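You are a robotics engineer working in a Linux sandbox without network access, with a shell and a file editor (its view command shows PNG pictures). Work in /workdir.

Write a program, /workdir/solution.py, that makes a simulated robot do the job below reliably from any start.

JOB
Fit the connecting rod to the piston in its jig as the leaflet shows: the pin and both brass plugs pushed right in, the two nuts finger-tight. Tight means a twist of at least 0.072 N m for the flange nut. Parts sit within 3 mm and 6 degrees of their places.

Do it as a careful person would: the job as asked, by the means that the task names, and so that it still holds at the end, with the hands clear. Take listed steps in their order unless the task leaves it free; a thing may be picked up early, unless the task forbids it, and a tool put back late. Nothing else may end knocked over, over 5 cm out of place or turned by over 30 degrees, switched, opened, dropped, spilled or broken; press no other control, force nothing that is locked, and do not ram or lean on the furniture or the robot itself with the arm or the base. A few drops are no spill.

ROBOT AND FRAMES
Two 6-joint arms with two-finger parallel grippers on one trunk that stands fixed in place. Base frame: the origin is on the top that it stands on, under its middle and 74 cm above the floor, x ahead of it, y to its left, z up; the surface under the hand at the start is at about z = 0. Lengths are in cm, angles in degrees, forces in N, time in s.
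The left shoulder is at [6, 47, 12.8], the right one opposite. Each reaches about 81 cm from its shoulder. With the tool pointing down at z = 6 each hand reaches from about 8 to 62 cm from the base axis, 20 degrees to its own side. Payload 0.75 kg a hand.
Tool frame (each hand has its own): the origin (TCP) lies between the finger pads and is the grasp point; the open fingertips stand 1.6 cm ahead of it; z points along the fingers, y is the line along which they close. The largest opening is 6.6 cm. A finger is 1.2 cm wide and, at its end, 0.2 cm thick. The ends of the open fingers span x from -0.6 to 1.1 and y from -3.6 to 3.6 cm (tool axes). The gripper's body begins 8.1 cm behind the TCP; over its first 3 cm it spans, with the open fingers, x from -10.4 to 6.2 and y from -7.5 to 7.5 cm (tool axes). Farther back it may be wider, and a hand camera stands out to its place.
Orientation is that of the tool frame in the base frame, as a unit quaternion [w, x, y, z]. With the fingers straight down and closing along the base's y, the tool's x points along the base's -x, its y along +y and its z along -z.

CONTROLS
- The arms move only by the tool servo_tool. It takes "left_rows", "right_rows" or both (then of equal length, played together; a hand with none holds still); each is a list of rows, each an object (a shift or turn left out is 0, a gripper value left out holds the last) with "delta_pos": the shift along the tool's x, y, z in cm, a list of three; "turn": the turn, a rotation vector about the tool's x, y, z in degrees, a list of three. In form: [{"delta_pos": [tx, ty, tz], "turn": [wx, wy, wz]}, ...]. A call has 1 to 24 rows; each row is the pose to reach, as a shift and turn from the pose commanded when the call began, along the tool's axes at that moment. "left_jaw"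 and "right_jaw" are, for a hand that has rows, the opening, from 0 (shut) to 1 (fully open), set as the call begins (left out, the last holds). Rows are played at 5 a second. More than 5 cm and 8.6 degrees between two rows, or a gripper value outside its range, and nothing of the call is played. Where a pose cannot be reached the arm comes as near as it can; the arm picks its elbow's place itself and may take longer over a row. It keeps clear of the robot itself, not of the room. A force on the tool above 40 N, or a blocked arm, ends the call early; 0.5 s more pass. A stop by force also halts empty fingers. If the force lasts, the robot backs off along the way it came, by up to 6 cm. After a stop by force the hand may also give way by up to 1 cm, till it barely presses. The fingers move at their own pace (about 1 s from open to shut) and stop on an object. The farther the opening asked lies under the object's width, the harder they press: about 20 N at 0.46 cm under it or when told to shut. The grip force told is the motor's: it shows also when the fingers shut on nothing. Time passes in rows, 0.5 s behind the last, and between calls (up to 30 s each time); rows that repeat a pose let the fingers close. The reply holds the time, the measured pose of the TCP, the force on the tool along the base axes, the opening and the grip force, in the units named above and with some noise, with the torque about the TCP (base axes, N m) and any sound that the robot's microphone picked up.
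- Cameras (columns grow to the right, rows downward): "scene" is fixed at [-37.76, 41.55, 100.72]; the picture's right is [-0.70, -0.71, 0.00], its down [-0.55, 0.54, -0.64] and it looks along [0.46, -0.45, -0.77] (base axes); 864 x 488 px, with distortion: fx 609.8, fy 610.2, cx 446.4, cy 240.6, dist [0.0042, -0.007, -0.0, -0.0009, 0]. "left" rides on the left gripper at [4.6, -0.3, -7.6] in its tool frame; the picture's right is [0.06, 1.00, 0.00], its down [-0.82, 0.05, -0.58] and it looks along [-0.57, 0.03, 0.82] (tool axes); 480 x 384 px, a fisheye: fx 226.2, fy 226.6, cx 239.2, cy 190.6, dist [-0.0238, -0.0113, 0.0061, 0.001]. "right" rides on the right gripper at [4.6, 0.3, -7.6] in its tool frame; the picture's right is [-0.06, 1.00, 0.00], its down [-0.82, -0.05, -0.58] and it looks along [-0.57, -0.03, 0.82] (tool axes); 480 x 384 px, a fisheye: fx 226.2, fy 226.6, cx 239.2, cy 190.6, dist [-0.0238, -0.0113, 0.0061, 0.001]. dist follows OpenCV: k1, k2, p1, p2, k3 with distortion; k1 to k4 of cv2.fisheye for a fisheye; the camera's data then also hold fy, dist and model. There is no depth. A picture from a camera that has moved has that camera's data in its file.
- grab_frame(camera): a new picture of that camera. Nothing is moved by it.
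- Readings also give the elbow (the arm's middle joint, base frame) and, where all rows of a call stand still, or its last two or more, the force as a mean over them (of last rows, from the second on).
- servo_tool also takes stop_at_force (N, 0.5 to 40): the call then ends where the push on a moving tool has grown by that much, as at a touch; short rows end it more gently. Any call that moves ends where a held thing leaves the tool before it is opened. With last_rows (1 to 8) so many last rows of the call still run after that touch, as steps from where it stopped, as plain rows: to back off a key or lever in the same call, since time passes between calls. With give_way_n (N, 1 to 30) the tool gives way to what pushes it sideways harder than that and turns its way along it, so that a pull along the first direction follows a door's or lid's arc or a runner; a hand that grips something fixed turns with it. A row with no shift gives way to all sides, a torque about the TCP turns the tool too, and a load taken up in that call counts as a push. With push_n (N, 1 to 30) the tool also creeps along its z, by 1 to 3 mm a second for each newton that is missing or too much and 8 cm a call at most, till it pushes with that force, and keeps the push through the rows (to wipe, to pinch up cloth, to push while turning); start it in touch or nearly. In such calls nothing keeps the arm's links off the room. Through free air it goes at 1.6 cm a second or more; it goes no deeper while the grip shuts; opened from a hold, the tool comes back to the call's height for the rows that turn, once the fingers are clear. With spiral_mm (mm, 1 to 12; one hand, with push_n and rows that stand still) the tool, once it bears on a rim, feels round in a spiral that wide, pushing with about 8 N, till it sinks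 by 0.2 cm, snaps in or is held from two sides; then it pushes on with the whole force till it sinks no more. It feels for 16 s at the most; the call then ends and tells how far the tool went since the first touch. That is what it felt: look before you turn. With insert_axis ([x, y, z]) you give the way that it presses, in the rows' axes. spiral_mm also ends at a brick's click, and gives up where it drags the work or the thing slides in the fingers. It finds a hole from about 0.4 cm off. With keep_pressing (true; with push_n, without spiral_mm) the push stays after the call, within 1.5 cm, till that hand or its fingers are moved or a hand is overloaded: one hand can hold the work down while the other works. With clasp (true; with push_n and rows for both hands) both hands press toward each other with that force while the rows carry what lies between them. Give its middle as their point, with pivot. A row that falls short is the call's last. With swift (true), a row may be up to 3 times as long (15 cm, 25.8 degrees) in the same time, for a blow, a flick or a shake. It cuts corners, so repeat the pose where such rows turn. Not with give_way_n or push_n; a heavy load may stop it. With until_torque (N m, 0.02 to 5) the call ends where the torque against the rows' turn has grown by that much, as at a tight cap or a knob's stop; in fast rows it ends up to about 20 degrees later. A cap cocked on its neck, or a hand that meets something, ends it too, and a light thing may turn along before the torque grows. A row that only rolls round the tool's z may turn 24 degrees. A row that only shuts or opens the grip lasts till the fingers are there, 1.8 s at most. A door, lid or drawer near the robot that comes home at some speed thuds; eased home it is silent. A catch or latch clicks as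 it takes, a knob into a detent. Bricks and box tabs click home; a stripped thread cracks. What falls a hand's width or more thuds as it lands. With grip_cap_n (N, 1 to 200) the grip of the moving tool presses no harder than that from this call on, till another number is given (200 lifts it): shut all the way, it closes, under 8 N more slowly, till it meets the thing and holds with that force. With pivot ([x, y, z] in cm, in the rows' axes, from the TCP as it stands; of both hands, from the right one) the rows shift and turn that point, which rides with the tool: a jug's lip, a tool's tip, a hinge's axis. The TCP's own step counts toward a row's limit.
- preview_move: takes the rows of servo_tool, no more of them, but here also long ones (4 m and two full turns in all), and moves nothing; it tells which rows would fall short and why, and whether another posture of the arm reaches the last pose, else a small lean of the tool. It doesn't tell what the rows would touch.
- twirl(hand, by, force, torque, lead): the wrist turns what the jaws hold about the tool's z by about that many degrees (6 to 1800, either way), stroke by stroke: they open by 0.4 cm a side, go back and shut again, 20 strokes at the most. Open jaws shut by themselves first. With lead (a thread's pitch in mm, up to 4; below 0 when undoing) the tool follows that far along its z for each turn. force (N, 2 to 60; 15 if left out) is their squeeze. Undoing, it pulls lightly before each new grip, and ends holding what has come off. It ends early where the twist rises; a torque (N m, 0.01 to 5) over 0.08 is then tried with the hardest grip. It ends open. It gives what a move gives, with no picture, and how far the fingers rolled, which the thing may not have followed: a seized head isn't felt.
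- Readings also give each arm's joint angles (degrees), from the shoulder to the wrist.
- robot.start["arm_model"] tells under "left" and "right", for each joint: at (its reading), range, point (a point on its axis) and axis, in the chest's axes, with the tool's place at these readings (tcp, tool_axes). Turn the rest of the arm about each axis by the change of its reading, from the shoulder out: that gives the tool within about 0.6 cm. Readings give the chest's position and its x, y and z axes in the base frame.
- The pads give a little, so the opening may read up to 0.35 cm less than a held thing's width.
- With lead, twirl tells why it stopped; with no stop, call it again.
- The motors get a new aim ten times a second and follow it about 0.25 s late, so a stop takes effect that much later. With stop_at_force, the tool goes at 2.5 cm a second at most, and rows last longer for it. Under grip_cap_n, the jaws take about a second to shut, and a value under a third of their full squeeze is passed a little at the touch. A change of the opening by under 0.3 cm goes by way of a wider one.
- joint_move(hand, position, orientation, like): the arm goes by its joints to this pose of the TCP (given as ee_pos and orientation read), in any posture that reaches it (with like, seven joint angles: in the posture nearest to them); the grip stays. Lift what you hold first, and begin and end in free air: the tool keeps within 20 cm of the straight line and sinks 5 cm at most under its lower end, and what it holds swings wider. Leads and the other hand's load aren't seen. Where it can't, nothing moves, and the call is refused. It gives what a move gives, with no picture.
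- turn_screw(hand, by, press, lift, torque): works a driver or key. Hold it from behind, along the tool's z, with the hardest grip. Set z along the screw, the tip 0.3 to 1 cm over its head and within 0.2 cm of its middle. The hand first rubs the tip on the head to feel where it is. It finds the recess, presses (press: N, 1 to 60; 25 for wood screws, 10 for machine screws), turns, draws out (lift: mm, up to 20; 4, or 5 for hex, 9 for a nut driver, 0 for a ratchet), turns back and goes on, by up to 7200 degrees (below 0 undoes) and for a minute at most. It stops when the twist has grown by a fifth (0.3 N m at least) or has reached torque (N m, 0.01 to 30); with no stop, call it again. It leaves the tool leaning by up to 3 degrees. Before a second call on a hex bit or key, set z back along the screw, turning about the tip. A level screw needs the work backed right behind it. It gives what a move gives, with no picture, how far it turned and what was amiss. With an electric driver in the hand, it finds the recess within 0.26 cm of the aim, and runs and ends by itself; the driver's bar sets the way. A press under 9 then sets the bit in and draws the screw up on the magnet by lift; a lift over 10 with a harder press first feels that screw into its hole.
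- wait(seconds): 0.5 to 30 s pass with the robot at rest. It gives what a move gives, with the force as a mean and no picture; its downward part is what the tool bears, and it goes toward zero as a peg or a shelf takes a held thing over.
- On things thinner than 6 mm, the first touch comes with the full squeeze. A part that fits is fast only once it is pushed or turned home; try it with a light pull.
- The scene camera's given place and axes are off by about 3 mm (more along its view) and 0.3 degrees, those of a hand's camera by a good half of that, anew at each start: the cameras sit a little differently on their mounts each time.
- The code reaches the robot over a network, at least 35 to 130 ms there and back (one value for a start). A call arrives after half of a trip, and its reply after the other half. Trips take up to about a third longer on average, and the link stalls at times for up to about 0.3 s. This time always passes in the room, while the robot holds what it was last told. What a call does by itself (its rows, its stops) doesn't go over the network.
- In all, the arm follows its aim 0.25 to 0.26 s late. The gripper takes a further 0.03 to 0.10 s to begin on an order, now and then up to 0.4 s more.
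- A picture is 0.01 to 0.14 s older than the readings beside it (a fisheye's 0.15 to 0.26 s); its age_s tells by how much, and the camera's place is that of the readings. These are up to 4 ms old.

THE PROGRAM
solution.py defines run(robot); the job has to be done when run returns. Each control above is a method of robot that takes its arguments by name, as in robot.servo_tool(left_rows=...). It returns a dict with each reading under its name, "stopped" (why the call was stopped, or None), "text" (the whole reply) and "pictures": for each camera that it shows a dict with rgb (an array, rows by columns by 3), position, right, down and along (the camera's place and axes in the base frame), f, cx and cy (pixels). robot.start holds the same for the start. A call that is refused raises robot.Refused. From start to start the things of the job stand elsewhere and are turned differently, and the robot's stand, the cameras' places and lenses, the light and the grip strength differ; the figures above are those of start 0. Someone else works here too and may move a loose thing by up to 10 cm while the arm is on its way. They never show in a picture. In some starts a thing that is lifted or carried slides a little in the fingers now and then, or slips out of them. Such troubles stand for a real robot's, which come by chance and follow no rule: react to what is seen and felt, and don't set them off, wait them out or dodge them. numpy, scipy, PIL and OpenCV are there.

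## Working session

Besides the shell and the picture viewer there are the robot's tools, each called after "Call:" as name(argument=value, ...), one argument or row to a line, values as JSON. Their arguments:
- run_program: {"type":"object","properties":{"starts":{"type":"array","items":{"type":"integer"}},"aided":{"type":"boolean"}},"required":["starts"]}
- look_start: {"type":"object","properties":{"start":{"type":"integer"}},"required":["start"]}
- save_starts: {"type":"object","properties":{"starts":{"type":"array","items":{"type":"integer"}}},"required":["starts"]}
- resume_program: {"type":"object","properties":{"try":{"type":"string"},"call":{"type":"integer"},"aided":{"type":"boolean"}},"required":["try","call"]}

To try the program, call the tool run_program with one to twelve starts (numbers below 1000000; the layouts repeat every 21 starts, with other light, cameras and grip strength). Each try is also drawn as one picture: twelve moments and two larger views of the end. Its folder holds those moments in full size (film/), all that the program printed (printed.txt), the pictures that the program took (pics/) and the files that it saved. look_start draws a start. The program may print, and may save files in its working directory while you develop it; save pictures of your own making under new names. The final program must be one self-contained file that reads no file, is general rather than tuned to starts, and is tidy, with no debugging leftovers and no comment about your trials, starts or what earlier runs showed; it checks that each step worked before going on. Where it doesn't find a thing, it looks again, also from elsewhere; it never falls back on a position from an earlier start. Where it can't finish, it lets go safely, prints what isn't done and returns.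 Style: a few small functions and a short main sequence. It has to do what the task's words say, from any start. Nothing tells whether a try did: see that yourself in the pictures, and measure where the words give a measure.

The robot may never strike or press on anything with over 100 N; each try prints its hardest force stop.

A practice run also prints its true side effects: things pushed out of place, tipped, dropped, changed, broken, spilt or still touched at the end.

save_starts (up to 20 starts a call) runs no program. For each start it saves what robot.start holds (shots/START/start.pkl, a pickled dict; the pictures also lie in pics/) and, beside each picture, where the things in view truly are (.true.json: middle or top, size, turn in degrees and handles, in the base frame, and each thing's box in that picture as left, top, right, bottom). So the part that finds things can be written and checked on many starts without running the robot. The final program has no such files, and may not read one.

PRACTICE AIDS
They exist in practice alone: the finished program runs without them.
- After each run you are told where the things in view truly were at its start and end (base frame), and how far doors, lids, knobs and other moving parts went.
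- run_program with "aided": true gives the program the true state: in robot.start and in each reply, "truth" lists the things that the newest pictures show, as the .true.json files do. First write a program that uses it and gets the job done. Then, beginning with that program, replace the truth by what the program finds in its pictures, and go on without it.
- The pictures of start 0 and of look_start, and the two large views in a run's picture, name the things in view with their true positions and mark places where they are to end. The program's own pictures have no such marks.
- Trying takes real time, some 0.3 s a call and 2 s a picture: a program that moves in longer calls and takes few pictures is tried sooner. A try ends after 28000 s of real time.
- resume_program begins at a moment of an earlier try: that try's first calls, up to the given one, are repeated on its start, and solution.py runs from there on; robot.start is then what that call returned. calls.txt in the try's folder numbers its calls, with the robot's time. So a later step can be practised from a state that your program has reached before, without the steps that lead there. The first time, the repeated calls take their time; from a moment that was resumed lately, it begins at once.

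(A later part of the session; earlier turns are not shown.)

```bash
cd /workdir && cat tmp/p0.txt && echo ---- && cat tmp/p1.txt; wc -l src/*.py; ps aux | grep t_pin | head
```

```text
1 1 [(5, 0.19, 0.08, 1.4), (8, 0.17, 0.22, 0.7), (13, 0.14, 0.24, 0.7), (14, 0.14, 0.21, 0.7)] [0.1, 0.1] 19 12
7 1 [(0, 0.34, 0.27, 0.5), (1, 0.22, 0.18, 0.6), (2, 0.17, 0.27, 0.5), (3, 0.13, 0.28, 0.5)] [0.09, 0.13] 6 4
8 1 [(0, 0.41, 0.28, 0.6), (1, 0.29, 0.28, 0.6), (2, 0.22, 0.28, 0.6), (4, 0.15, 0.28, 0.6)] [0.07, 0.09] 8 5
8 1.5 [(0, 0.38, 0.25, 0.7), (1, 0.23, 0.25, 0.6), (2, 0.21, 0.25, 0.6), (4, 0.16, 0.25, 0.6)] [0.07, 0.1] 16 10
----
1 1 [(12, 0.2, 0.09, 1.4), (13, 0.18, 0.22, 0.7)] [0.14, 0.14] 24 15
7 1 [(0, 0.46, 0.31, 0.5), (1, 0.25, 0.21, 0.6), (2, 0.25, 0.31, 0.5), (15, 0.2, 0.31, 0.5), (18, 0.19, 0.32, 0.5)] [0.16, 0.16] 24 16
   88 src/a_geometry.py
  140 src/b_shapes.py
  199 src/c_pictures.py
  148 src/d_arm.py
   53 src/e_calibration.py
  190 src/f_bench.py
   93 src/g_parts.py
  132 src/h_station.py
   75 src/i_finding.py
  213 src/j_handling.py
  203 src/k_steps.py
 1534 total
agent     8087  0.0  0.0   4320  2632 ?        S    00:38   0:00 grep t_pin
```

```bash
cd /workdir && cat src/a_geometry.py src/b_shapes.py src/c_pictures.py
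```

```text
"""Fit a connecting rod to a piston in its jig. Lengths are in cm, angles in degrees."""
from contextlib import suppress
from dataclasses import dataclass
from functools import lru_cache
from itertools import product
from operator import itemgetter

import cv2
import numpy as np
from numpy.linalg import inv, norm
from scipy.optimize import least_squares
from scipy.spatial.transform import Rotation

cv2.setNumThreads(1)
RANK = itemgetter(0)


def note(*words):
    pass


class Trouble(Exception):
    """A step did not go as planned."""


class Lost(Exception):
    """The job cannot be finished."""


# ---------------------------------------------------------------- poses

def axis_turn(axis, angle):
    c, s = np.cos(np.radians(angle)), np.sin(np.radians(angle))
    j, k = (axis + 1) % 3, (axis + 2) % 3
    T = np.eye(4)
    T[j, j], T[k, k], T[k, j], T[j, k] = c, c, s, -s
    return T


def Rx(angle):
    return axis_turn(0, angle)


def Ry(angle):
    return axis_turn(1, angle)


def Rz(angle):
    return axis_turn(2, angle)


def at(x=0.0, y=0.0, z=0.0):
    return np.array([[1.0, 0, 0, x], [0, 1, 0, y], [0, 0, 1, z], [0, 0, 0, 1]])


def pose(six):
    """The pose given by a shift and a rotation vector."""
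    T = at(*six[:3])
    T[:3, :3] = cv2.Rodrigues(np.radians(np.asarray(six[3:], float)))[0]
    return T


def six(T):
    return np.r_[T[:3, 3], np.degrees(Rotation.from_matrix(T[:3, :3]).as_rotvec())]


def apply(T, points):
    return np.asarray(points, float) @ T[:3, :3].T + T[:3, 3]


def unit(v):
    return v / (norm(v, axis=-1, keepdims=True) + 1e-12)


def heading(v):
    return np.degrees(np.arctan2(v[1], v[0]))


def line(start, end, step=3.0):
    """Poses along the straight way from start to end."""
    d = six(inv(start) @ end)
    count = int(max(norm(d[:3]) / step, norm(d[3:]) / 8.4)) + 1
    return [start @ pose(d * (i + 1) / count) for i in range(count)]


DOWN = Ry(180)


# ---------------------------------------------------------------- shapes of the things

BORE, SPLIT, CAP_HEIGHT, STUD_Y, PITCH = 7.2, 17.2, 2.25, 2.55, 0.125


def loft(loops, ends=True):
    """Triangles through closed loops, counter-clockwise about the way they advance."""
    loops = np.asarray(loops, float)
    k, m, _ = loops.shape
    corners = np.vstack([loops.reshape(-1, 3), loops[0].mean(0), loops[-1].mean(0)])
    faces = []
    for a in range(m):
        b = (a + 1) % m
        for i in range(0, (k - 1) * m, m):
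            faces += [(i + a, i + b, i + m + b), (i + a, i + m + b, i + m + a)]
        if ends:
            faces += [(k * m, b, a), (k * m + 1, k * m - m + a, k * m - m + b)]
    return corners[np.array(faces)]


def circle(radius, z=0.0, sides=24):
    a = np.arange(sides) * 2 * np.pi / sides
    return np.c_[radius * np.cos(a), radius * np.sin(a), np.full(sides, z)]


def lathe(profile, sides=24, ends=True):
    return loft([circle(r, z, sides) for r, z in profile], ends)


def tube(inner, outer, z0, z1):
    return lathe([(inner, z0), (outer, z0), (outer, z1), (inner, z1), (inner, z0)], ends=False)


def prism(outline, z0, z1):
    return loft([np.c_[outline, np.full(len(outline), z)] for z in (z0, z1)])


def taper(*levels):
    """A solid through rectangles, each given as (x0, x1, y0, y1, z)."""
    return loft([[(a, c, z), (b, c, z), (b, d, z), (a, d, z)] for a, b, c, d, z in levels])


def box(x0, x1, y0, y1, z0, z1):
    return taper((x0, x1, y0, y1, z0), (x0, x1, y0, y1, z1))


def plate(half_x, half_y, height, corner=0.6):
    a = np.radians([q * 90 + k * 22.5 for q in range(4) for k in range(5)])
    centres = np.repeat([(1, 1), (-1, 1), (-1, -1), (1, -1)], 5, 0) * [half_x - corner, half_y - corner]
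    return prism(centres + corner * np.c_[np.cos(a), np.sin(a)], 0, height)


def arc(inner, outer, z0, z1, start, end):
    section = [(inner, 0, z0), (inner, 0, z1), (outer, 0, z1), (outer, 0, z0)]
    return loft([apply(Rz(a), section) for a in np.linspace(start, end, 13)])


def saddle(half, ys, lows, highs):
    return loft([[(-half, y, a), (-half, y, b), (half, y, b), (half, y, a)] for y, a, b in zip(ys, lows, highs)])


def moved(T, solids):
    return [apply(T, solid) for solid in solids]


def paired(*solids):
    return [*solids, *moved(Rz(180), solids)]


def posts(foot, top):
    """Two posts with the pockets that take the ears of the rod."""
    return paired(box(-0.7, 0.7, 3.16, 4.3, foot, top - 2), box(-1.49, 1.49, 3.07, 4.31, top - 2, top - 1.2),
                  box(-1.49, 1.49, 3.55, 4.31, top - 1.2, top), box(1.25, 1.49, 3.07, 3.55, top - 1.2, top),
                  box(-1.49, -1.25, 3.07, 3.55, top - 1.2, top))


class Shape:
    """Solids, with sample points on the edges that a picture may show."""

    def __init__(self, solids, step=0.25):
        self.solids, self.faces = solids, np.vstack(solids)
        rows = []
        for solid in solids:
            normals = unit(np.cross(solid[:, 1] - solid[:, 0], solid[:, 2] - solid[:, 0]))
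            unpaired = {}
            for face, normal in zip(solid.round(5), normals):
                for a, b in zip(face, np.roll(face, -1, 0)):
                    other = unpaired.pop((*b, *a), None)
                    if other is None:
                        unpaired[(*a, *b)] = normal
                    elif normal @ other < 0.9995:
                        n = int(norm(b - a) / step) + 1
                        rows += [(a + (b - a) * (i + 0.5) / n, (b - a) / n, normal, other) for i in range(n)]
        self.points, self.along, self.left, self.right = np.moveaxis(np.array(rows), 1, 0)
        self.sharp = (self.left * self.right).sum(1) < 0.75


def spindle(*profile, ends=True):
    """The shape of a part that is turned about x."""
    return Shape(moved(Ry(90), [lathe(profile, ends=ends)]), 0.2)


def piston_solids():
    """What stands out of the jig: x runs along the pin, the origin is on the bench."""
    y = np.linspace(-1.4, 1.4, 5)
    boss = prism([*zip(np.sqrt(2.9 ** 2 - y * y), y), (1.04, 1.4), (1.04, -1.4)], 5.8, 8.7)
    mouth = apply(at(z=BORE) @ Ry(90), lathe([(0.83, 2), (0.83, 2.87)]))
    return paired(boss, mouth, arc(2.55, 2.9, 5.8, 9.4, 28.9, 151.1))


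def jig_solids():
    bolts = [apply(at(5.5, side), lathe([(0.69, 1), (0.69, 1.69)], 12)) for side in (5.5, -5.5)]
    return [plate(6.6, 6.6, 1), lathe([(3.39, 1), (3.39, 5.8)], 32), *posts(1, 16.3), *paired(*bolts), *piston_solids()]


def rod_solids():
    """The origin is the centre of the big end, the studs point along z."""
    a = np.linspace(np.pi, 0, 13)
    big_end = saddle(0.95, [-3.5, *1.55 * np.cos(a), 3.5], np.full(15, -2.1), [0, *-1.55 * np.sin(a), 0])
    shank = taper(*[(-0.45, 0.45, -w, w, z) for w, z in ((0.57, -9), (0.73, -3.7), (1.35, -2.1))])
    return [big_end, shank, apply(at(z=-10) @ Ry(90), tube(0.81, 1.23, -0.83, 0.83)),
            *paired(apply(at(y=2.55), lathe([(0.35, 0), (0.35, 3.3)], 16)))]


def cap_solids():
    a = np.linspace(np.pi, 0, 13)
    y = np.r_[-1.82, 1.45 * np.cos(a), 1.82]
    return [saddle(0.85, y, np.r_[0, 1.45 * np.sin(a), 0], 2.27 - 0.09 * y * y),
            *paired(box(-0.92, 0.92, 1.82, 3.5, 0, 2.25), apply(at(y=2.55), lathe([(0.46, -0.01), (0.46, 2.26)], 12)))]


def finger_solids(gap):
    return paired(apply(at(y=gap / 2), taper((-1.5, 1.5, 0, 3.4, -7.3), (-2.9, 2.7, 0.5, 3.1, -5.3),
                                             (-2.17, 1.92, 0.4, 2.63, -4), (-0.17, 0.8, 0, 0.22, 1.6))))


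JIG, PISTON = Shape(jig_solids(), 0.4), Shape(piston_solids(), 0.15)
HOLDER = Shape(moved(at(z=-13), [plate(4.5, 4.8, 1.12), *posts(1.12, 12.1)]), 0.35)


# ---------------------------------------------------------------- pictures

SWEEP = 32


class Picture:
    """A hand camera's picture. Its place follows the arm's calibration as that improves."""

    def __init__(self, data, arm):
        self.rgb, self.arm, self.joints, self.gap = data["rgb"], arm, arm.joints, arm.gap
        self.focal, self.centre = np.array([data["f"], data["fy"]]), np.array([data["cx"], data["cy"]])
        self.lens = [*data["dist"][::-1], 1]

    @property
    def tool(self):
        return self.arm.tool_at(self.joints)

    @property
    def camera(self):
        return self.tool @ self.arm.mount

    def project(self, X):
        """The pixels of points given in the camera's frame."""
        r = np.hypot(X[..., :1], X[..., 1:2]) + 1e-9
        angle = np.arctan2(r, X[..., 2:])
        return self.centre + self.focal * X[..., :2] * angle * np.polyval(self.lens, angle ** 2) / r

    def pixels(self, points):
        return self.project(apply(inv(self.camera), points))

    def inside(self, pixels):
        return (abs(pixels - self.centre) < [232, 184]).all(-1) & (norm(pixels - self.centre, axis=-1) < 232)

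    def outline(self, shape, T, others=()):
        """The visible edge points of a shape at T: their indices, pixels, normals and lengths."""
        to_camera = inv(self.camera)
        X, eye = apply(to_camera @ T, shape.points), (inv(T) @ self.camera)[:3, 3] - shape.points
        left, right, pixels = (shape.left * eye).sum(1) > 0, (shape.right * eye).sum(1) > 0, self.project(X)
        i = np.flatnonzero(((left != right) | (left & shape.sharp)) & self.inside(pixels))
        screens = [apply(to_camera @ T, shape.faces), *moved(inv(self.arm.mount), finger_solids(self.gap)),
                   *moved(to_camera, others)]
        i = i[~hidden(X[i], np.vstack(screens))]
        step = 100 * (self.project(X[i] + 0.01 * shape.along[i] @ (to_camera @ T)[:3, :3].T) - pixels[i])
        return i, pixels[i], unit(step)[:, ::-1] * [-1, 1], np.minimum(norm(step, axis=1), 4)

    def silhouette(self, shape, T):
        mask = np.zeros(self.rgb.shape[:2], np.uint8)
        for corners in np.round(16 * self.pixels(apply(T, shape.faces))).astype(np.int32):
            cv2.fillConvexPoly(mask, corners, 1, shift=4)
        return mask

    @lru_cache(maxsize=4)
    def tones(self):
        """Redness, blueness and brightness against those of the green bench; NaN where the fingers are."""
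        clear = cv2.circle(np.zeros(self.rgb.shape[:2], np.uint8), self.centre.astype(int), 226, 1, -1)
        for solid in moved(inv(self.arm.mount), finger_solids(self.gap)):
            rim = np.linspace(solid, np.roll(solid, 1, 1), 5).reshape(-1, 3)
            cv2.fillConvexPoly(clear, cv2.convexHull(self.project(rim).astype(np.int32)), 0)
        red, green, blue = cv2.split(np.log(cv2.GaussianBlur(self.rgb.astype(np.float32), (0, 0), 0.7) + 4))
        tones = np.dstack([red - green, blue - green, green])
        tones[cv2.erode(clear, np.ones((3, 3))) == 0] = np.nan
        bench = tones[(tones[..., 0] + tones[..., 1] < -0.2) & (green > 3.7)]
        return tones - np.median(bench, 0) if len(bench) else tones

    def sample(self, image, points):
        """The values of an image of this picture's size at rows of points."""
        return cv2.remap(image, np.float32(self.pixels(points)), None, cv2.INTER_NEAREST, borderValue=[np.nan] * 3)

    @lru_cache(maxsize=4)
    def gradients(self):
        smooth = cv2.GaussianBlur(self.rgb.astype(np.float32), (0, 0), 0.6)
        return cv2.Sobel(smooth, -1, 1, 0, scale=1 / 8), cv2.Sobel(smooth, -1, 0, 1, scale=1 / 8)

    def edges_near(self, pixels, normals, reach):
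        """The nearest strong edge along each normal, and the trust in it (0 to 1)."""
        offsets = np.arange(-reach - 0.5, reach + 0.6, 0.5)
        spots = (pixels[:, None] + offsets[:, None] * normals[:, None]).astype(np.float32)
        gx, gy = (cv2.remap(g, spots, None, cv2.INTER_CUBIC) for g in self.gradients())
        nx, ny = normals.T[:, :, None, None]
        g = np.maximum(norm(gx * nx + gy * ny, axis=2) - 0.7 * norm(gy * nx - gx * ny, axis=2), 0)
        peak = (g[:, 1:-1] > g[:, :-2]) & (g[:, 1:-1] >= g[:, 2:]) & (g[:, 1:-1] > 1.5)
        j = (peak * np.sqrt(g[:, 1:-1]) * np.exp(-(offsets[1:-1] / reach) ** 2)).argmax(1)
        rows = np.arange(len(j))
        a, b, c, found = g[rows, j], g[rows, j + 1], g[rows, j + 2], peak[rows, j]
        shift = offsets[j + 1] + found * 0.25 * (a - c) / np.minimum(a - 2 * b + c, -1e-6)
        return pixels + shift[:, None] * normals, found * b / (b + 5)

    @lru_cache(maxsize=3)
    def edge_fields(self):
        """The strength of edges (0 to 1) across each of eight directions."""
        gx, gy = self.gradients()
        strengths = [np.maximum(norm(gx * c + gy * s, axis=2) - norm(gy * c - gx * s, axis=2), 0)
                     for c, s, _ in np.float32(circle(1, sides=16)[:8])]
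        return np.array([np.pad(cv2.GaussianBlur(g / (g + 5), (0, 0), 1), SWEEP) for g in strengths])

    def votes(self, shape, T, shifts, others):
        """How much of a shape's outline meets edges after each of some shifts, and how long that outline is.

        For many shifts the outline is taken to keep its form.
        """
        i, pixels, normals, lengths = self.outline(shape, T, others)
        directions = np.round(np.arctan2(normals[:, 1], normals[:, 0]) * 8 / np.pi).astype(int) % 8
        fields, size = self.edge_fields(), 2 * SWEEP + 1
        if len(shifts) < 600:
            spots = np.clip(self.pixels(apply(T, shape.points[i]) + shifts[:, None]), 0, [479, 383])
            u, v = spots.round().astype(int).T + SWEEP
            return lengths @ fields[directions[:, None], v, u], lengths.sum()
        votes = np.zeros((size, size), np.float32)
        for k, (u, v), length in zip(directions, pixels.round().astype(int), np.float32(lengths)):
            votes += length * fields[k][v:v + size, u:u + size]
        middle = apply(T, shape.points.mean(0))
        u, v = np.clip(self.pixels(middle + shifts) - self.pixels(middle), -SWEEP, SWEEP).round().astype(int).T
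        return votes[v + SWEEP, u + SWEEP], lengths.sum()


def hidden(X, faces):
    """Which points lie behind a triangle, all in a camera's frame."""
    a, b, c = np.moveaxis(faces, 1, 0)
    normal = np.cross(b - a, c - a)
    depth = (normal * a).sum(1)
    a, b, c, normal, depth = (v[depth < -1e-9] for v in (a, b, c, normal, depth))
    X = X - 0.06 * unit(X)
    return ((X @ np.cross(a, b).T <= 0) & (X @ np.cross(b, c).T <= 0) & (X @ np.cross(c, a).T <= 0)
            & (X @ normal.T < depth)).any(1)


def search(pictures, shape, poses, shifts, others=()):
    """Each pose, shifted to where the shape's outline best meets the pictures' edges; the best come first."""
    results = []
    for T in poses:
        votes, lengths = zip(*[picture.votes(shape, T, shifts, others) for picture in pictures])
        scores = sum(votes) / (sum(lengths) + 30)
        results.append((scores.max(), at(*shifts[scores.argmax()]) @ T))
    return [T for _, T in sorted(results, key=RANK, reverse=True)]


def robust_step(residuals, x, spread, scale):
    """Refine x against pixel residuals and a prior about zero; also gives the information on x."""
    r = residuals(x)
    J = np.array([residuals(x + d) - r for d in 1e-4 * np.eye(len(x))]).T / 1e-4
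    prior, step = np.diag(1 / np.square(spread)), np.zeros(len(x))
    for _ in range(6):
        weighted = J.T / (1 + ((r + J @ step) / scale) ** 2)
        step = -np.linalg.solve(weighted @ J + prior, weighted @ r + prior @ x)
    return x + step, weighted @ J


def fit(pictures, shape, T, spread, reaches=(6, 4, 3, 2, 2), others=(), axes=None):
    """Lay a shape's outline on the pictures' edges, starting at T and free by spread along its own or given axes.

    Gives the pose, how well the outline is borne out (0 to 1) and the information on the pose.
    """
    frame = T.copy()
    frame[:3, :3] = (T if axes is None else axes)[:3, :3]
    rest = inv(frame) @ T
    x, score, information = np.zeros(6), 0, np.zeros((6, 6))
    for reach in reaches:
        matches, support, total = [], 0, 30
        for picture in pictures:
            i, pixels, normals, lengths = picture.outline(shape, frame @ pose(x) @ rest, others)
            if len(i):
                found, trust = picture.edges_near(pixels, normals, reach)
                weights = normals * np.sqrt(lengths * trust / 2)[:, None]
                matches.append((picture, inv(picture.camera) @ frame, apply(rest, shape.points[i]), found, weights))
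                support += lengths * trust @ np.exp(-((found - pixels) ** 2).sum(1) / 1.5)
                total += lengths.sum()
        if not matches:
            break
        score = support / total
        x, information = robust_step(lambda x: np.concatenate([
            ((picture.project(apply(seen @ pose(x), points)) - found) * weights).sum(1)
            for picture, seen, points, found, weights in matches]), x, spread, reach / 5)
    return frame @ pose(x) @ rest, score, information


def find_mount(pictures):
    """Where the camera really sits on the hand, from the outline of the open fingers."""
    first = pictures[0]
    corners = np.array([[-2.17, 0.55, -4], [-0.17, 0, 1.6], [0.8, 0, 1.6], [0.8, 0.22, 1.6], [1.92, 2.63, -4]])
    corners[:, 1] += np.mean([picture.gap for picture in pictures]) / 2
    runs = [(0, np.linspace(0.02, 0.95, 24)), (1, np.linspace(0.15, 0.85, 10)), (3, np.linspace(0.03, 0.6, 16))]
    points = np.array([[corners[i] + (corners[i + 1] - corners[i]) * (t + dt) for i, ts in runs for t in ts]
                       for dt in (0, 0.001)])
    points = np.concatenate([points, points * [1, -1, 1]], 1)

    def pixels(x):
        return first.project(apply(inv(first.arm.mount @ pose(x)), points))

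    x = np.zeros(6)
    for reach in (12, 8, 6, 4, 3, 2, 2):
        here, ahead = pixels(x)
        normals = unit(ahead - here)[:, ::-1] * [-1, 1]
        found, trust = map(np.array, zip(*[picture.edges_near(here, normals, reach) for picture in pictures]))
        weights = np.sqrt(trust / len(pictures))
        x, _ = robust_step(lambda x: (weights * ((pixels(x)[0] - found) * normals).sum(-1)).ravel(),
                           x, [0.15] * 3 + [0.2] * 3, reach / 4)
    return first.arm.mount @ pose(x)
```

```bash
cd /workdir && cat src/d_arm.py src/e_calibration.py
```

```text
# ---------------------------------------------------------------- arms

LOWEST, HIGHEST = np.array([-170, -100, 24, -165, 10, -170]), np.array([170, 67, 176, 165, 123, 170])
UPPER_ARM, FOREARM, HAND, OPEN = np.hypot(6, 30), 30.0, 19.97, 6.6
RUN_UP = np.array([0.9, 1.5, 1.1, 0.8, 0.8, 0.8])
MOUNTS = {"left": pose([4.6, -0.3, -7.6, -28.05, -26.51, 83.67]), "right": pose([4.6, 0.3, -7.6, -26.87, -28.5, 90.25])}


def forward(q):
    """The tool's pose seen from the shoulder."""
    return (Rz(q[0]) @ Ry(q[1]) @ at(6, 0, 30) @ Ry(q[2] - 90) @ at(FOREARM)
            @ Rx(q[3]) @ Ry(q[4]) @ Rx(q[5]) @ at(HAND) @ Ry(90))


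def inverse(T):
    """The joint angles for a tool pose seen from the shoulder; the arm is stretched if it is too far."""
    x, y, z = T[:3, 3] - HAND * T[:3, 2]
    d = np.clip(norm([x, y, z]), 2, UPPER_ARM + FOREARM - 1e-6)
    waist, rise = heading((x, y)), heading((np.hypot(x, y), z))
    upper = rise + np.degrees(np.arccos((UPPER_ARM ** 2 + d * d - FOREARM ** 2) / (2 * UPPER_ARM * d)))
    fore = rise - np.degrees(np.arccos((FOREARM ** 2 + d * d - UPPER_ARM ** 2) / (2 * FOREARM * d)))
    shoulder = heading((6, 30)) - upper
    M = Ry(fore) @ Rz(-waist) @ T @ Ry(-90)
    return np.array([waist, shoulder, 90 - fore - shoulder, heading((-M[2, 0], M[1, 0])),
                     np.degrees(np.arccos(np.clip(M[0, 0], -1, 1))), heading((M[0, 2], M[0, 1]))])


class Arm:
    """One arm, moved in true poses: its readings are corrected by what it has seen of the jig."""

    def __init__(self, robot, name):
        self.robot, self.name, self.side = robot, name, 1 if name == "left" else -1
        self.shoulder, self.mount = at(6, 47 * self.side, 12.79), MOUNTS[name]
        self.error, self.shunned, self.trail = np.zeros(12), [], []
        self.reply = robot.start
        self.sent = self.reading

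    @property
    def reading(self):
        w, x, y, z = self.reply[self.name + "_orientation"]
        return pose([*self.reply[self.name + "_ee_pos"], *Rotation.from_quat([x, y, z, w]).as_rotvec(degrees=True)])

    @property
    def joints(self):
        return inverse(inv(self.shoulder) @ self.reading)

    @property
    def gap(self):
        return self.reply[self.name + "_gripper_width"]

    @property
    def tool(self):
        return self.tool_at(self.joints)

    def tool_at(self, q):
        return self.shoulder @ pose(self.error[6:]) @ forward(q + self.error[:6])

    def joints_for(self, T):
        return inverse(inv(self.shoulder @ pose(self.error[6:])) @ T) - self.error[:6]

    def strain(self, T):
        """How near a pose is to the arm's limits, or to a pose that has failed; infinite where it is out of reach."""
        q, wrist = self.joints_for(T), (T[:3, 3] - HAND * T[:3, 2] - self.shoulder[:3, 3])[:2]
        slack = np.minimum(q - LOWEST, HIGHEST - q)
        if slack.min() < 0 or norm(wrist) < 13:
            return np.inf
        failures = sum(norm((T - S)[:3] * [8, 8, 8, 1]) < 2.5 for S in self.shunned)
        across_trunk = 0.4 * max(-self.side * T[1, 3] - 10, 0) + 3 * max(-wrist[0], 0) * (abs(wrist[1]) > 42)
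        return (np.maximum([15, 15, 20, 15, 12, 15] - slack, 0) ** 2).sum() / 50 + across_trunk + 20 * failures

    @property
    def aim(self):
        """The true pose that the last command stands for."""
        return self.tool_at(inverse(inv(self.shoulder) @ self.sent))

    def play(self, steps, gap=None, **options):
        """Play shifts and turns from the last command as rows. Tells whether a twist that was waited for has come."""
        if gap is not None:
            options[self.name + "_jaw"] = float(np.clip(gap / OPEN, 0, 1))
        options[self.name + "_rows"] = [{"delta_pos": list(d[:3]), "turn": list(d[3:])} for d in steps]
        self.reply = self.robot.servo_tool(**options)
        done = not self.reply["stopped"] and "out of reach" not in self.reply["text"]
        self.sent = self.sent @ pose(steps[-1]) if done else self.reading
        if not done and "until_torque" not in options:
            raise Trouble(f"the {self.name} arm was stopped: {self.reply['stopped'] or 'out of reach'}")
        return not done

    def follow(self, path, gap=None, **options):
        commands = [self.sent] + [self.shoulder @ forward(self.joints_for(T)) for T in path]
        rows = [T for a, b in zip(commands, commands[1:]) for T in line(a, b, 4.8)]
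        return any(self.play([six(inv(self.sent) @ T) for T in rows[first:first + 24]], gap, **options)
                   for first in range(0, len(rows), 24))

    def roll(self, angle, **options):
        angles = [*np.linspace(0, angle, int(abs(angle) / 22) + 2)[1:], angle]
        return self.play([[0, 0, 0, 0, 0, float(a)] for a in angles], **options)

    def move(self, T, step=3.0, hold=1, **options):
        return self.follow(line(self.aim, T, step) + [T] * hold, **options)

    def swing(self, start, end):
        """Poses from start to end along which every joint turns evenly."""
        a, b = self.joints_for(start), self.joints_for(end)
        coarse = [self.tool_at(q) for q in np.linspace(a, b, 9)]
        steps = np.array([six(inv(A) @ B) for A, B in zip(coarse, coarse[1:])])
        count = int(8 * max(norm(steps[:, :3], axis=1).max() / 4, norm(steps[:, 3:], axis=1).max() / 8)) + 1
        return [self.tool_at(q) for q in np.linspace(a, b, count + 1)[1:]]

    def settle(self, T, point, way, tolerance=0.07, tries=5):
        """Come precisely to T, judged at a point of the tool, ready to go on along a way.

        Friction leaves each joint short of its aim, but alike after a like run-up: the miss is learned and made up for.
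        """
        aim, centre = T, at(*point)
        trend = self.joints_for(at(*way) @ T) - self.joints_for(T)
        run_up = np.clip(1.2 * trend, -5, 5) + np.sign(trend) * RUN_UP
        for attempt in range(tries):
            q = self.joints_for(aim)
            path = [self.tool_at(q - run_up * part) for part in (1, 1, 0.7, 0.4, 0.2, 0.08, 0, 0, 0)]
            self.follow(line(self.aim, path[0]) + path[1:])
            miss = six(inv(self.tool @ centre) @ T @ centre)
            shift = T[:3, :3] @ miss[:3]
            note("settle", shift, miss[3:])
            if norm(np.cross(shift, way)) < tolerance and abs(shift @ way) < 0.25 and norm(miss[3:]) < 0.8:
                return
            aim = aim @ centre @ pose(miss * (0.7 if attempt else 1)) @ inv(centre)

    def advance(self, T, point, way, force=9):
        """Go straight on in small steps till a point of the tool is as far along the way as at T, or meets a force.

        Gives the distance that is still missing.
        """
        start, origin = self.aim, apply(self.tool, point)
        distance, asked, done, push = (apply(T, point) - origin) @ way, 0, 0, 0
        while distance - done > 0.06 and push < force and asked - done < 1.6:
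            asked += np.clip(distance - done, 0.1, 0.55 if push < 5 else 0.25)
            self.move(at(*(asked * way)) @ start, 0.3)
            done, push = (apply(self.tool, point) - origin) @ way, -way @ self.reply[self.name + "_force"]
            note("advance", asked, apply(T, point) - apply(self.tool, point), self.reply[self.name + "_force"])
        return distance - done

    def grip(self, gap, **options):
        self.follow([self.aim] * 3, gap, **options)

    def look(self):
        return Picture(self.robot.grab_frame(camera=self.name)["pictures"][self.name], self)


# ---------------------------------------------------------------- calibration on the jig

ARM_SPREAD = np.array([1, 1, 1, 3, 2.5, 3, 0.2, 0.2, 0.2, 0.3, 0.3, 0.3])


class Calibration:
    """The jig's place and the arms' errors, solved together from all sightings of the jig."""

    def __init__(self, arms, jig):
        self.arms, self.rough, self.jig = arms, jig, jig
        self.sightings = []

    def residuals(self, x):
        self.jig = self.rough @ at(x[0], x[1]) @ Rz(x[2])
        self.arms[0].error, self.arms[1].error = x[3:15], x[15:]
        misses = [weight @ six(inv(arm.tool_at(q) @ seen) @ self.jig) for arm, q, seen, weight in self.sightings]
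        return np.concatenate([x[3:] / np.tile(ARM_SPREAD, 2), *[m / (1 + m @ m / 25) ** 0.25 for m in misses]])

    def add(self, picture, T, score, information):
        note("sighting", score, six(T))
        turn = Rz(180 * (T[:3, 0] @ self.rough[:3, 0] < 0))
        doubt = 2 * inv(information + 1e-3 * np.eye(6)) + np.diag([0.02] * 3 + [0.05] * 3) ** 2
        weight = np.linalg.cholesky(inv(doubt)).T @ np.kron(np.eye(2), turn[:3, :3])
        if score > 0.45:
            self.sightings.append((picture.arm, picture.joints, inv(picture.tool) @ T @ turn, weight))

    def solve(self):
        if min(sum(arm is sighting[0] for sighting in self.sightings) for arm in self.arms) < 2:
            raise Trouble("the jig was not seen well enough")
        self.residuals(least_squares(self.residuals, np.zeros(27), max_nfev=15, ftol=1e-3).x)

    def refine(self, pictures):
        """Solve, fit the jig in all pictures anew from there, and solve again. Gives the jig's pose."""
        self.solve()
        self.sightings = []
        for picture in pictures:
            self.add(picture, *fit([picture], JIG, self.jig, [2, 2, 2, 4, 4, 4], (6, 4, 3, 2, 2)))
        self.solve()
        return self.jig


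def sight(pictures, shape, guesses, count, spread=(2, 2, 2, 4, 4, 4)):
    """The best fit of a large thing that stands within some centimetres of one of the guesses."""
    starts = search(pictures, shape, guesses, lattice(-4, 4, -4, 4, 0, 0, 0.12))[:count]
    return max([fit(pictures, shape, T, spread, (8, 6, 4, 3, 2, 2)) for T in starts], key=itemgetter(1))


def view(target, azimuth, elevation, distance, off_centre=25):
    """The tool pose from which the camera sees a target in the clear part of its picture."""
    camera = at(*target) @ Rz(azimuth) @ Ry(elevation) @ at(-distance)
    return camera @ Ry(90 + off_centre) @ at(-4.6, 0, 7.6)
```

```bash
cd /workdir && cat src/f_bench.py src/g_parts.py
```

```text
# ---------------------------------------------------------------- the bench from above

CELL, LIFT = 0.25, 4.5
GRID = np.stack(np.meshgrid(np.arange(-24, 56, CELL), np.arange(-64, 64, CELL), indexing="ij"), -1)
LEVELS = (0, 0.4, 0.8, 1.2, 1.7, 2.3, 3, 4, 5.5, 7, 9, 11, 13, 15, 18, 21, 24, 27)
BODY = [((6, 47, 0), (6, 47, 18), 10), ((6, -47, 0), (6, -47, 18), 10),
        ((0, 0, 0), (0, 0, 5.1), 5), ((-0.6, 0, 0), (-12, 0, 60), 3.2)]


def around(place, radius):
    return norm(GRID - place[:2], axis=-1) < radius


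def cells(points):
    index = np.clip(np.round((points[..., :2] - GRID[0, 0]) / CELL).astype(int), 0, np.array(GRID.shape[:2]) - 1)
    return index[..., 0], index[..., 1]


def disc(radius):
    return cv2.getStructuringElement(cv2.MORPH_ELLIPSE, (2 * round(radius / CELL) + 1,) * 2)


def tops(solids):
    """The height of solids over each cell."""
    heights = np.zeros(GRID.shape[:2], np.float32)
    for solid in solids:
        for face in solid[np.cross(solid[:, 1] - solid[:, 0], solid[:, 2] - solid[:, 0])[:, 2] > 1e-6]:
            i, j = cells(face)
            patch = heights[i.min():i.max() + 1, j.min():j.max() + 1]
            cover = cv2.fillConvexPoly(np.zeros_like(patch), np.c_[j - j.min(), i - i.min()], face[:, 2].max())
            np.maximum(patch, cover, out=patch)
    return heights


def carve(pictures, ignored=None):
    """For each cell the lowest height through which a picture sees bare bench, or the ignored shape at its pose."""
    heights = np.full(GRID.shape[:2], 28, np.float32)
    for picture in pictures:
        red, blue, _ = cv2.split(picture.tones())
        bare = np.uint8((red + blue < 0.13) & (abs(red - blue) < 0.17))
        if ignored:
            bare |= cv2.dilate(picture.silhouette(*ignored), np.ones((7, 7)))
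        bare = cv2.erode(bare, np.ones((3, 3)))
        eye = picture.camera[:3, 3]
        distance = norm(GRID - eye[:2], axis=-1)
        for z in LEVELS:
            todo = np.nonzero((heights > z) & (distance < 1.8 * (eye[2] - z)))
            u, v = picture.pixels(np.insert(GRID[todo], 2, z, 1)).round().astype(int).T
            heights[todo] = np.where(np.pad(bare, 1)[np.clip(v + 1, 0, 385), np.clip(u + 1, 0, 481)], z, heights[todo])
    return heights


def plan_view(pictures, grid):
    """The tones just above the bench, as the median over the pictures that look down on them."""
    points = np.insert(grid, 2, 0.9, -1)
    stack = np.array([picture.sample(picture.tones(), points) for picture in pictures])
    for tones, picture in zip(stack, pictures):
        eye = picture.camera[:3, 3]
        tones[norm(grid - eye[:2], axis=-1) > 1.1 * eye[2]] = np.nan
    stack.sort(0)
    return np.nan_to_num(np.take_along_axis(stack, np.isfinite(stack).sum(0, keepdims=True) // 2 % len(stack), 0)[0])


def likeness(tones, colour):
    mean, spread = np.float32(colour)
    return np.exp(-0.5 * (((tones - mean) / spread) ** 2).sum(-1))


def patches(tones, grid, size, colour, count):
    """The oblongs of a size that best have a colour and stand out from their surroundings: their scores and poses."""
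    step = grid[1, 0, 0] - grid[0, 0, 0]
    radius = int((norm(size) / 2 + 1) / step)
    window = np.moveaxis(np.mgrid[-radius:radius + 1, -radius:radius + 1, 0:1][..., 0], 0, -1) * step

    def mean(image, mask):
        return cv2.filter2D(image, -1, np.float32(mask / mask.sum()))

    scores, yaws, alike = [], range(0, 180, 15), likeness(tones, colour)
    for yaw in yaws:
        along, across, _ = np.moveaxis(apply(Rz(-yaw), window), -1, 0)
        beyond, beside = abs(along) - size[0] / 2, abs(across) - size[1] / 2
        core, ends, sides = (beyond < -0.1) & (beside < -0.1), abs(beyond - 0.5) < 0.3, abs(beside - 0.5) < 0.3
        strips = [ends & (beside < 0) & (k * along > 0) for k in (1, -1)]
        strips += [sides & (beyond < 0) & (k * across > 0) for k in (1, -1)]
        inner = mean(tones, core)
        contrast = 1 - 1 / (1 + np.array([(mean(tones, s) - inner) ** 2 @ np.float32([100, 100, 8]) for s in strips]))
        scores.append(mean(alike, core) * np.sqrt(contrast[:2].mean(0)) * contrast[2:].min(0))
    best, which, found = np.max(scores, 0), np.argmax(scores, 0), []
    for _ in range(count):
        i = np.unravel_index(best.argmax(), best.shape)
        found.append((best[i], at(*grid[i][:2]) @ Rz(yaws[which[i]])))
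        best[norm(grid - grid[i], axis=-1) < 0.8 * size[1]] = 0
    return found


def lattice(x0, x1, y0, y1, z0, z1, step=1.5):
    counts = [int(np.ceil((b - a) / step)) + 1 for a, b in ((x0, x1), (y0, y1), (z0, z1))]
    return np.array(list(product(*map(np.linspace, (x0, y0, z0), (x1, y1, z1), counts))))


HAND_BODY = np.vstack([lattice(-3.5, 2.5, -7.5, 7.5, -10.2, -7.3, 3), lattice(2.5, 6.2, -2, 2, -11.5, -7.8, 2.5),
                       lattice(-12.5, -7, -3.3, 3.3, -14, -9.7, 3), lattice(-3, 3, -3, 3, -23, -12, 6)])


@lru_cache(maxsize=None)
def finger_points(gap):
    """Points on the edges of the fingers: those of their tips, and the rest."""
    points = Shape(finger_solids(gap), 0.4).points
    return points[points[:, 2] > -1.5], points[points[:, 2] < -1.5][::3]


def hand_points(gap):
    return np.vstack([HAND_BODY, *[points[::2] for points in finger_points(round(gap))]])


class Room:
    """The heights of what stands on the bench, and what it costs to put a hand somewhere among it."""

    def __init__(self, heights, exact, floor=0):
        self.heights, self.exact, self.floor = heights, cv2.dilate(exact, disc(0.25)), floor
        self.near, self.close, self.wide = (cv2.dilate(heights, disc(radius)) for radius in (0.25, 0.75, 1.5))

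    def depth(self, points):
        """How deep points reach into things or into the robot itself, with a margin."""
        index, level = cells(points), points[..., 2] - 1.25
        depth = np.maximum(self.close[index] - level, np.clip(self.wide[index] - level, 0, 0.3))
        for a, b, radius in BODY:
            axis = np.subtract(b, a)
            along = np.clip((points - a) @ axis / (axis @ axis), 0, 1)
            depth = np.maximum(depth, radius - norm(points - a - along[..., None] * axis, axis=-1))
        return depth

    def cost(self, arm, T, points=HAND_BODY):
        """Below 10 is fair for a hand at T."""
        strain = arm.strain(T)
        return strain if strain == np.inf else strain + 10 * np.sqrt(self.depth(apply(T, points)).max())

    def grip_cost(self, arm, T, gap):
        """The cost of reaching down to T with open fingers."""
        tips, rest = (apply(T, points) for points in finger_points(round(gap, 1)))
        cost = np.inf if tips[:, 2].min() < self.floor + 0.05 else self.cost(arm, T)
        if cost < np.inf:
            cost += (arm.strain(at(z=LIFT) @ T) + self.cost(arm, T @ at(z=-LIFT))) / 2 + 8 * abs(T[2, 1])
            cost += sum(12 * np.clip(heights[cells(points)] - points[:, 2], 0, 1.5).mean() ** 0.5
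                        for points, heights in ((tips, self.heights), (tips, self.near), (rest, self.near)))
            cost += sum(20 * np.clip(self.exact[cells(points)] - points[:, 2], 0, 1.5).max() for points in (tips, rest))
        return cost

    def route(self, arm, end, points):
        """Poses that take some points of the hand and its load clear of everything to a pose."""
        def leg(start, path):
            places = np.array([apply(T, points) for T in [start, *path]])
            depths = self.depth(np.concatenate([places[1:], (places[1:] + places[:-1]) / 2])).max(1)
            return len(path) + 10 * np.sqrt(depths).sum(), depths.max(), path

        def ways_out(T):
            inward, sideways = unit(arm.shoulder[:2, 3] - T[:2, 3]), unit(T[:2, 1])
            vias = [at(*(inward * back), up) @ T for up, back in product((0, 4, 9, 16, 24), (0, 8, -8))]
            vias += [at(*(sideways * step)) @ T for step in (7, -7)]
            return sorted([leg(T, line(T, via)) for via in vias if arm.strain(via) < 9 or via is vias[0]], key=RANK)

        cost, worst, best = leg(arm.aim, arm.swing(arm.aim, end))
        if worst > 0:
            for (a, d, out), (b, e, back) in product(ways_out(arm.aim), ways_out(end)):
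                if a + b + 4 < cost:
                    c, f, across = leg(out[-1], arm.swing(out[-1], back[-1]))
                    if a + b + c < cost:
                        cost, worst, best = a + b + c, max(d, e, f), out + across + back[-2::-1] + [end]
        note("route", len(best), cost - len(best), worst)
        if worst > 1 + max(self.depth(apply(T, points)).max() for T in (arm.aim, end)):
            raise Trouble(f"the {arm.name} arm finds no free way")
        return best

    def views(self, arm, target, distances, count):
        """Hand poses that look at a target from different sides: their costs and poses."""
        options, points = [], hand_points(OPEN)
        for azimuth, elevation, distance in product(range(0, 360, 20), (55, 70), distances):
            T = view(target, azimuth, elevation, distance)
            ray = np.linspace(target, (T @ arm.mount)[:3, 3], 20)[5:]
            cost = self.cost(arm, T, points) + 10 * (self.heights[cells(ray)] > ray[:, 2]).any()
            options.append([cost + (elevation - 55) / 15 + (distance - distances[0]) / 3, azimuth, T])
        chosen = []
        for _ in range(count):
            cost, azimuth, T = min(options, key=RANK)
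            chosen.append((cost, T))
            for option in options:
                option[0] += 16 * max(np.cos(np.radians(option[1] - azimuth)), 0) ** 2
        return sorted(chosen, key=lambda option: arm.joints_for(option[1])[5])


# ---------------------------------------------------------------- the parts

STEEL, DARK = ((0.18, 0.13, 0.03), (0.06, 0.06, 0.24)), ((0.2, 0.11, -0.3), (0.06, 0.06, 0.4))
BRASS, COPPER = ((0.3, -0.42, -0.05), (0.13, 0.24, 0.7)), ((0.53, -0.16, -0.2), (0.14, 0.13, 0.7))
ORANGE, BEIGE = ((0.78, -0.58, -0.2), (0.15, 0.2, 0.7)), ((0.19, 0.05, 0.1), (0.05, 0.045, 0.4))
GREY = ((0.16, 0.12, -0.1), (0.05, 0.05, 0.35))
HALVES, ROLLS, AROUND = [Rz(0), Rz(180)], [Rx(a) for a in range(0, 360, 20)], range(0, 360, 30)


class Grip:
    """A way to hold a part: the fingertips reach beyond a point and close along the part's y, turned by across."""

    def __init__(self, point, across, lean, width, reach=0.0, cost=0.0, roll=0):
        self.pose = at(*point) @ Rx(roll) @ Rz(across) @ Ry(180 - lean) @ at(-0.315, 0, reach - 1.6)
        self.width, self.cost = width, cost


@dataclass(eq=False)
class Part:
    name: str
    shape: Shape
    colour: tuple
    size: tuple     # of the patch that it makes from above
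    lays: list      # its poses on the bench: those it can be used from, then those that need one turn more each
    turns: list     # the turns that leave it as it is
    grips: list     # for fitting it
    spare: list     # for laying it elsewhere


ROD = Part("connecting rod", Shape(rod_solids()), DARK, (12, 2), [[at(z=0.95) @ Ry(90) @ at(z=4)]], HALVES,
           [Grip((0, 0, -2.3), 90, 0, 1.9), Grip((0, 0, -3.1), 90, 0, 1.9, cost=1),
            Grip((0, 0, -5.8), 0, 45, 1.3, 0.9, cost=8)], [])
PIN = Part("pin", spindle((0.44, -2), (0.71, -2), (0.815, -1.89), (0.815, 1.89), (0.71, 2), (0.44, 2), (0.44, -2), ends=False),
           STEEL, (4, 1.6), [[at(z=0.8)]], [half @ roll for half in HALVES for roll in ROLLS],
           [Grip((-1, 0, -0.32), 0, 40, 1.55), Grip((-1.05, 0, -0.38), 0, 31, 1.55, cost=1)],
           [Grip((0, 0, 0), 0, lean, 1.55, 0.4) for lean in (0, 25)])
PLUG = Part("plug", spindle((0.64, -1), (0.8, -0.83), (0.8, -0.22), (0.42, -0.22), (0.42, 1)),
            BRASS, (1.6, 1.4), [[at(z=0.68) @ Ry(20), at(z=0.8)], [at(z=1) @ Ry(-90)]], ROLLS,
            [Grip((-1.03, 0, -0.53), 0, 40, 1.5), Grip((-1.08, 0, -0.47), 0, 31, 1.5, cost=1)],
            [Grip((-0.57, 0, 0), 0, lean + 20, 1.5, 0.35) for lean in AROUND]
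            + [Grip((-0.5, 0, 0), 0, lean, 1.5, 0.05, cost=3) for lean in range(-150, -29, 10)])
SHELL = Part("rod shell", Shape(moved(Ry(90), [arc(1.4, 1.55, -0.95, 0.95, -90, 90)]), 0.15), COPPER, (2.6, 1.9),
             [[at(z=1.55), at(z=1.55) @ Rx(60) @ at(y=-0.4)], [Rx(180), at(z=0.95) @ Ry(90) @ at(z=0.8)]], HALVES,
             [Grip((0, side * 0.85, -1.25), 90, lean, 1.85, cost=abs(lean) / 8) for side in (1, -1) for lean in (0, 15, -15)],
             [Grip((0, 0, -1.4), 90, lean, 1.85, 0.4) for lean in AROUND]
             + [Grip((0, 0, 0), 0, lean, 3, 0.85, 4, roll) for lean in range(-40, 41, 10) for roll in (0, 15, -15)])
MANDREL = Part("mandrel", spindle((1.7, -1.4), (1.7, -1.15), (1.4, -1.15), (1.4, 1.15), (1.7, 1.15), (1.7, 1.4)),
               ORANGE, (3.1, 2.8), [[at(z=1.7)], [at(z=1.4) @ Ry(90)]], PIN.turns,
               [Grip((0, 0, -0.6), 90, 0, 2.75)], [Grip((0, 0, 0), 0, lean, 3.35, 0.7) for lean in (45, -45)])
CAP = Part("rod cap", Shape(cap_solids(), 0.2), DARK, (6.6, 1.9), [[at()]], HALVES,
           [Grip((0, 0, 1), 90, lean, 1.85, cost=abs(lean) / 8) for lean in (0, 20, -20)],
           [Grip((0, 0, 1), 90, lean, 1.85) for lean in (40, -40)])
NUT = Part("nut", Shape([lathe([(0.84, 0), (0.84, 0.13)]), lathe([(0.75, 0.13), (0.75, 1)], 6),
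                         lathe([(0.43, -0.01), (0.43, 1.01)], 12)], 0.15), BRASS, (1.6, 1.4),
           [[at(), at(z=0.25) @ Ry(15)], [at(z=0.72) @ Ry(95) @ at(z=-0.5) @ Rz(30)], [at(z=1) @ Rx(180)]],
           [Rz(a) for a in range(0, 360, 60)], [Grip((-0.2, 0, 0.3), 0, 0, 1.3)],
           [Grip((0, 0, 0.25 + abs(lean) / 150), 0, lean, 1.3, cost=abs(lean) / 20) for lean in (20, -20, 35, -35, 50, -50)]
           + [Grip((0, 0, 0.1), across, lean, 1.6, 0.3, cost=3) for across in (0, 90) for lean in range(45, 316, 15)])


def colour_share(pictures, part, T):
    """How well the part's silhouette at T is filled with its colour, and set off by it from its surroundings."""
    shares = []
    for picture in pictures:
        inside, alike = picture.silhouette(part.shape, T), likeness(picture.tones(), part.colour)
        rim = cv2.dilate(inside, np.ones((9, 9))) - cv2.dilate(inside, np.ones((3, 3)))
        within, beside = (alike[(mask > 0) & np.isfinite(alike)] for mask in (inside, rim))
        shares.append(within.sum() / (len(within) + 2 * beside.sum() + 1))
    return np.mean(shares)


def match(pictures, part, poses, shifts, spread, count=1, others=(), axes=at()):
    """The best fit of a part from some poses and shifts: its merit and its pose."""
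    fits = [fit(pictures, part.shape, T, spread, (4, 3, 2, 2), others, axes)
            for T in search(pictures, part.shape, poses, shifts, others)[:count]]
    return max([(score * np.sqrt(colour_share(pictures, part, T)), T) for T, score, _ in fits], key=RANK)


def tilts(part, T, angle):
    """A part's pose, and that pose tilted in eight directions."""
    middle = at(*apply(T, part.shape.points.mean(0)))
    return [T] + [middle @ Rz(way) @ Ry(angle) @ Rz(-way) @ inv(middle) @ T for way in range(0, 360, 45)]


def recognise(pictures, part, place):
    """How a part would have to lie near a place to look as it does in the pictures: the merit and the pose."""
    shifts, level = lattice(-1.1, 1.1, -1.1, 1.1, -0.1, 1.5, 0.1), [0.3, 0.3, 0.3, 0.5, 0.5, 10]
    flat = max([match(pictures, part, [at(*place[:2]) @ Rz(yaw) @ lay for yaw in range(0, 360, 20)], shifts, level, 2)
                for lay in sum(part.lays, [])], key=RANK)
    merit, T = match(pictures, part, tilts(part, flat[1], 20), lattice(*[-0.4, 0.4] * 3, 0.1), [0.3] * 3 + [10] * 3, 3)
    return max(flat, (0.9 * merit, T), key=RANK)
```

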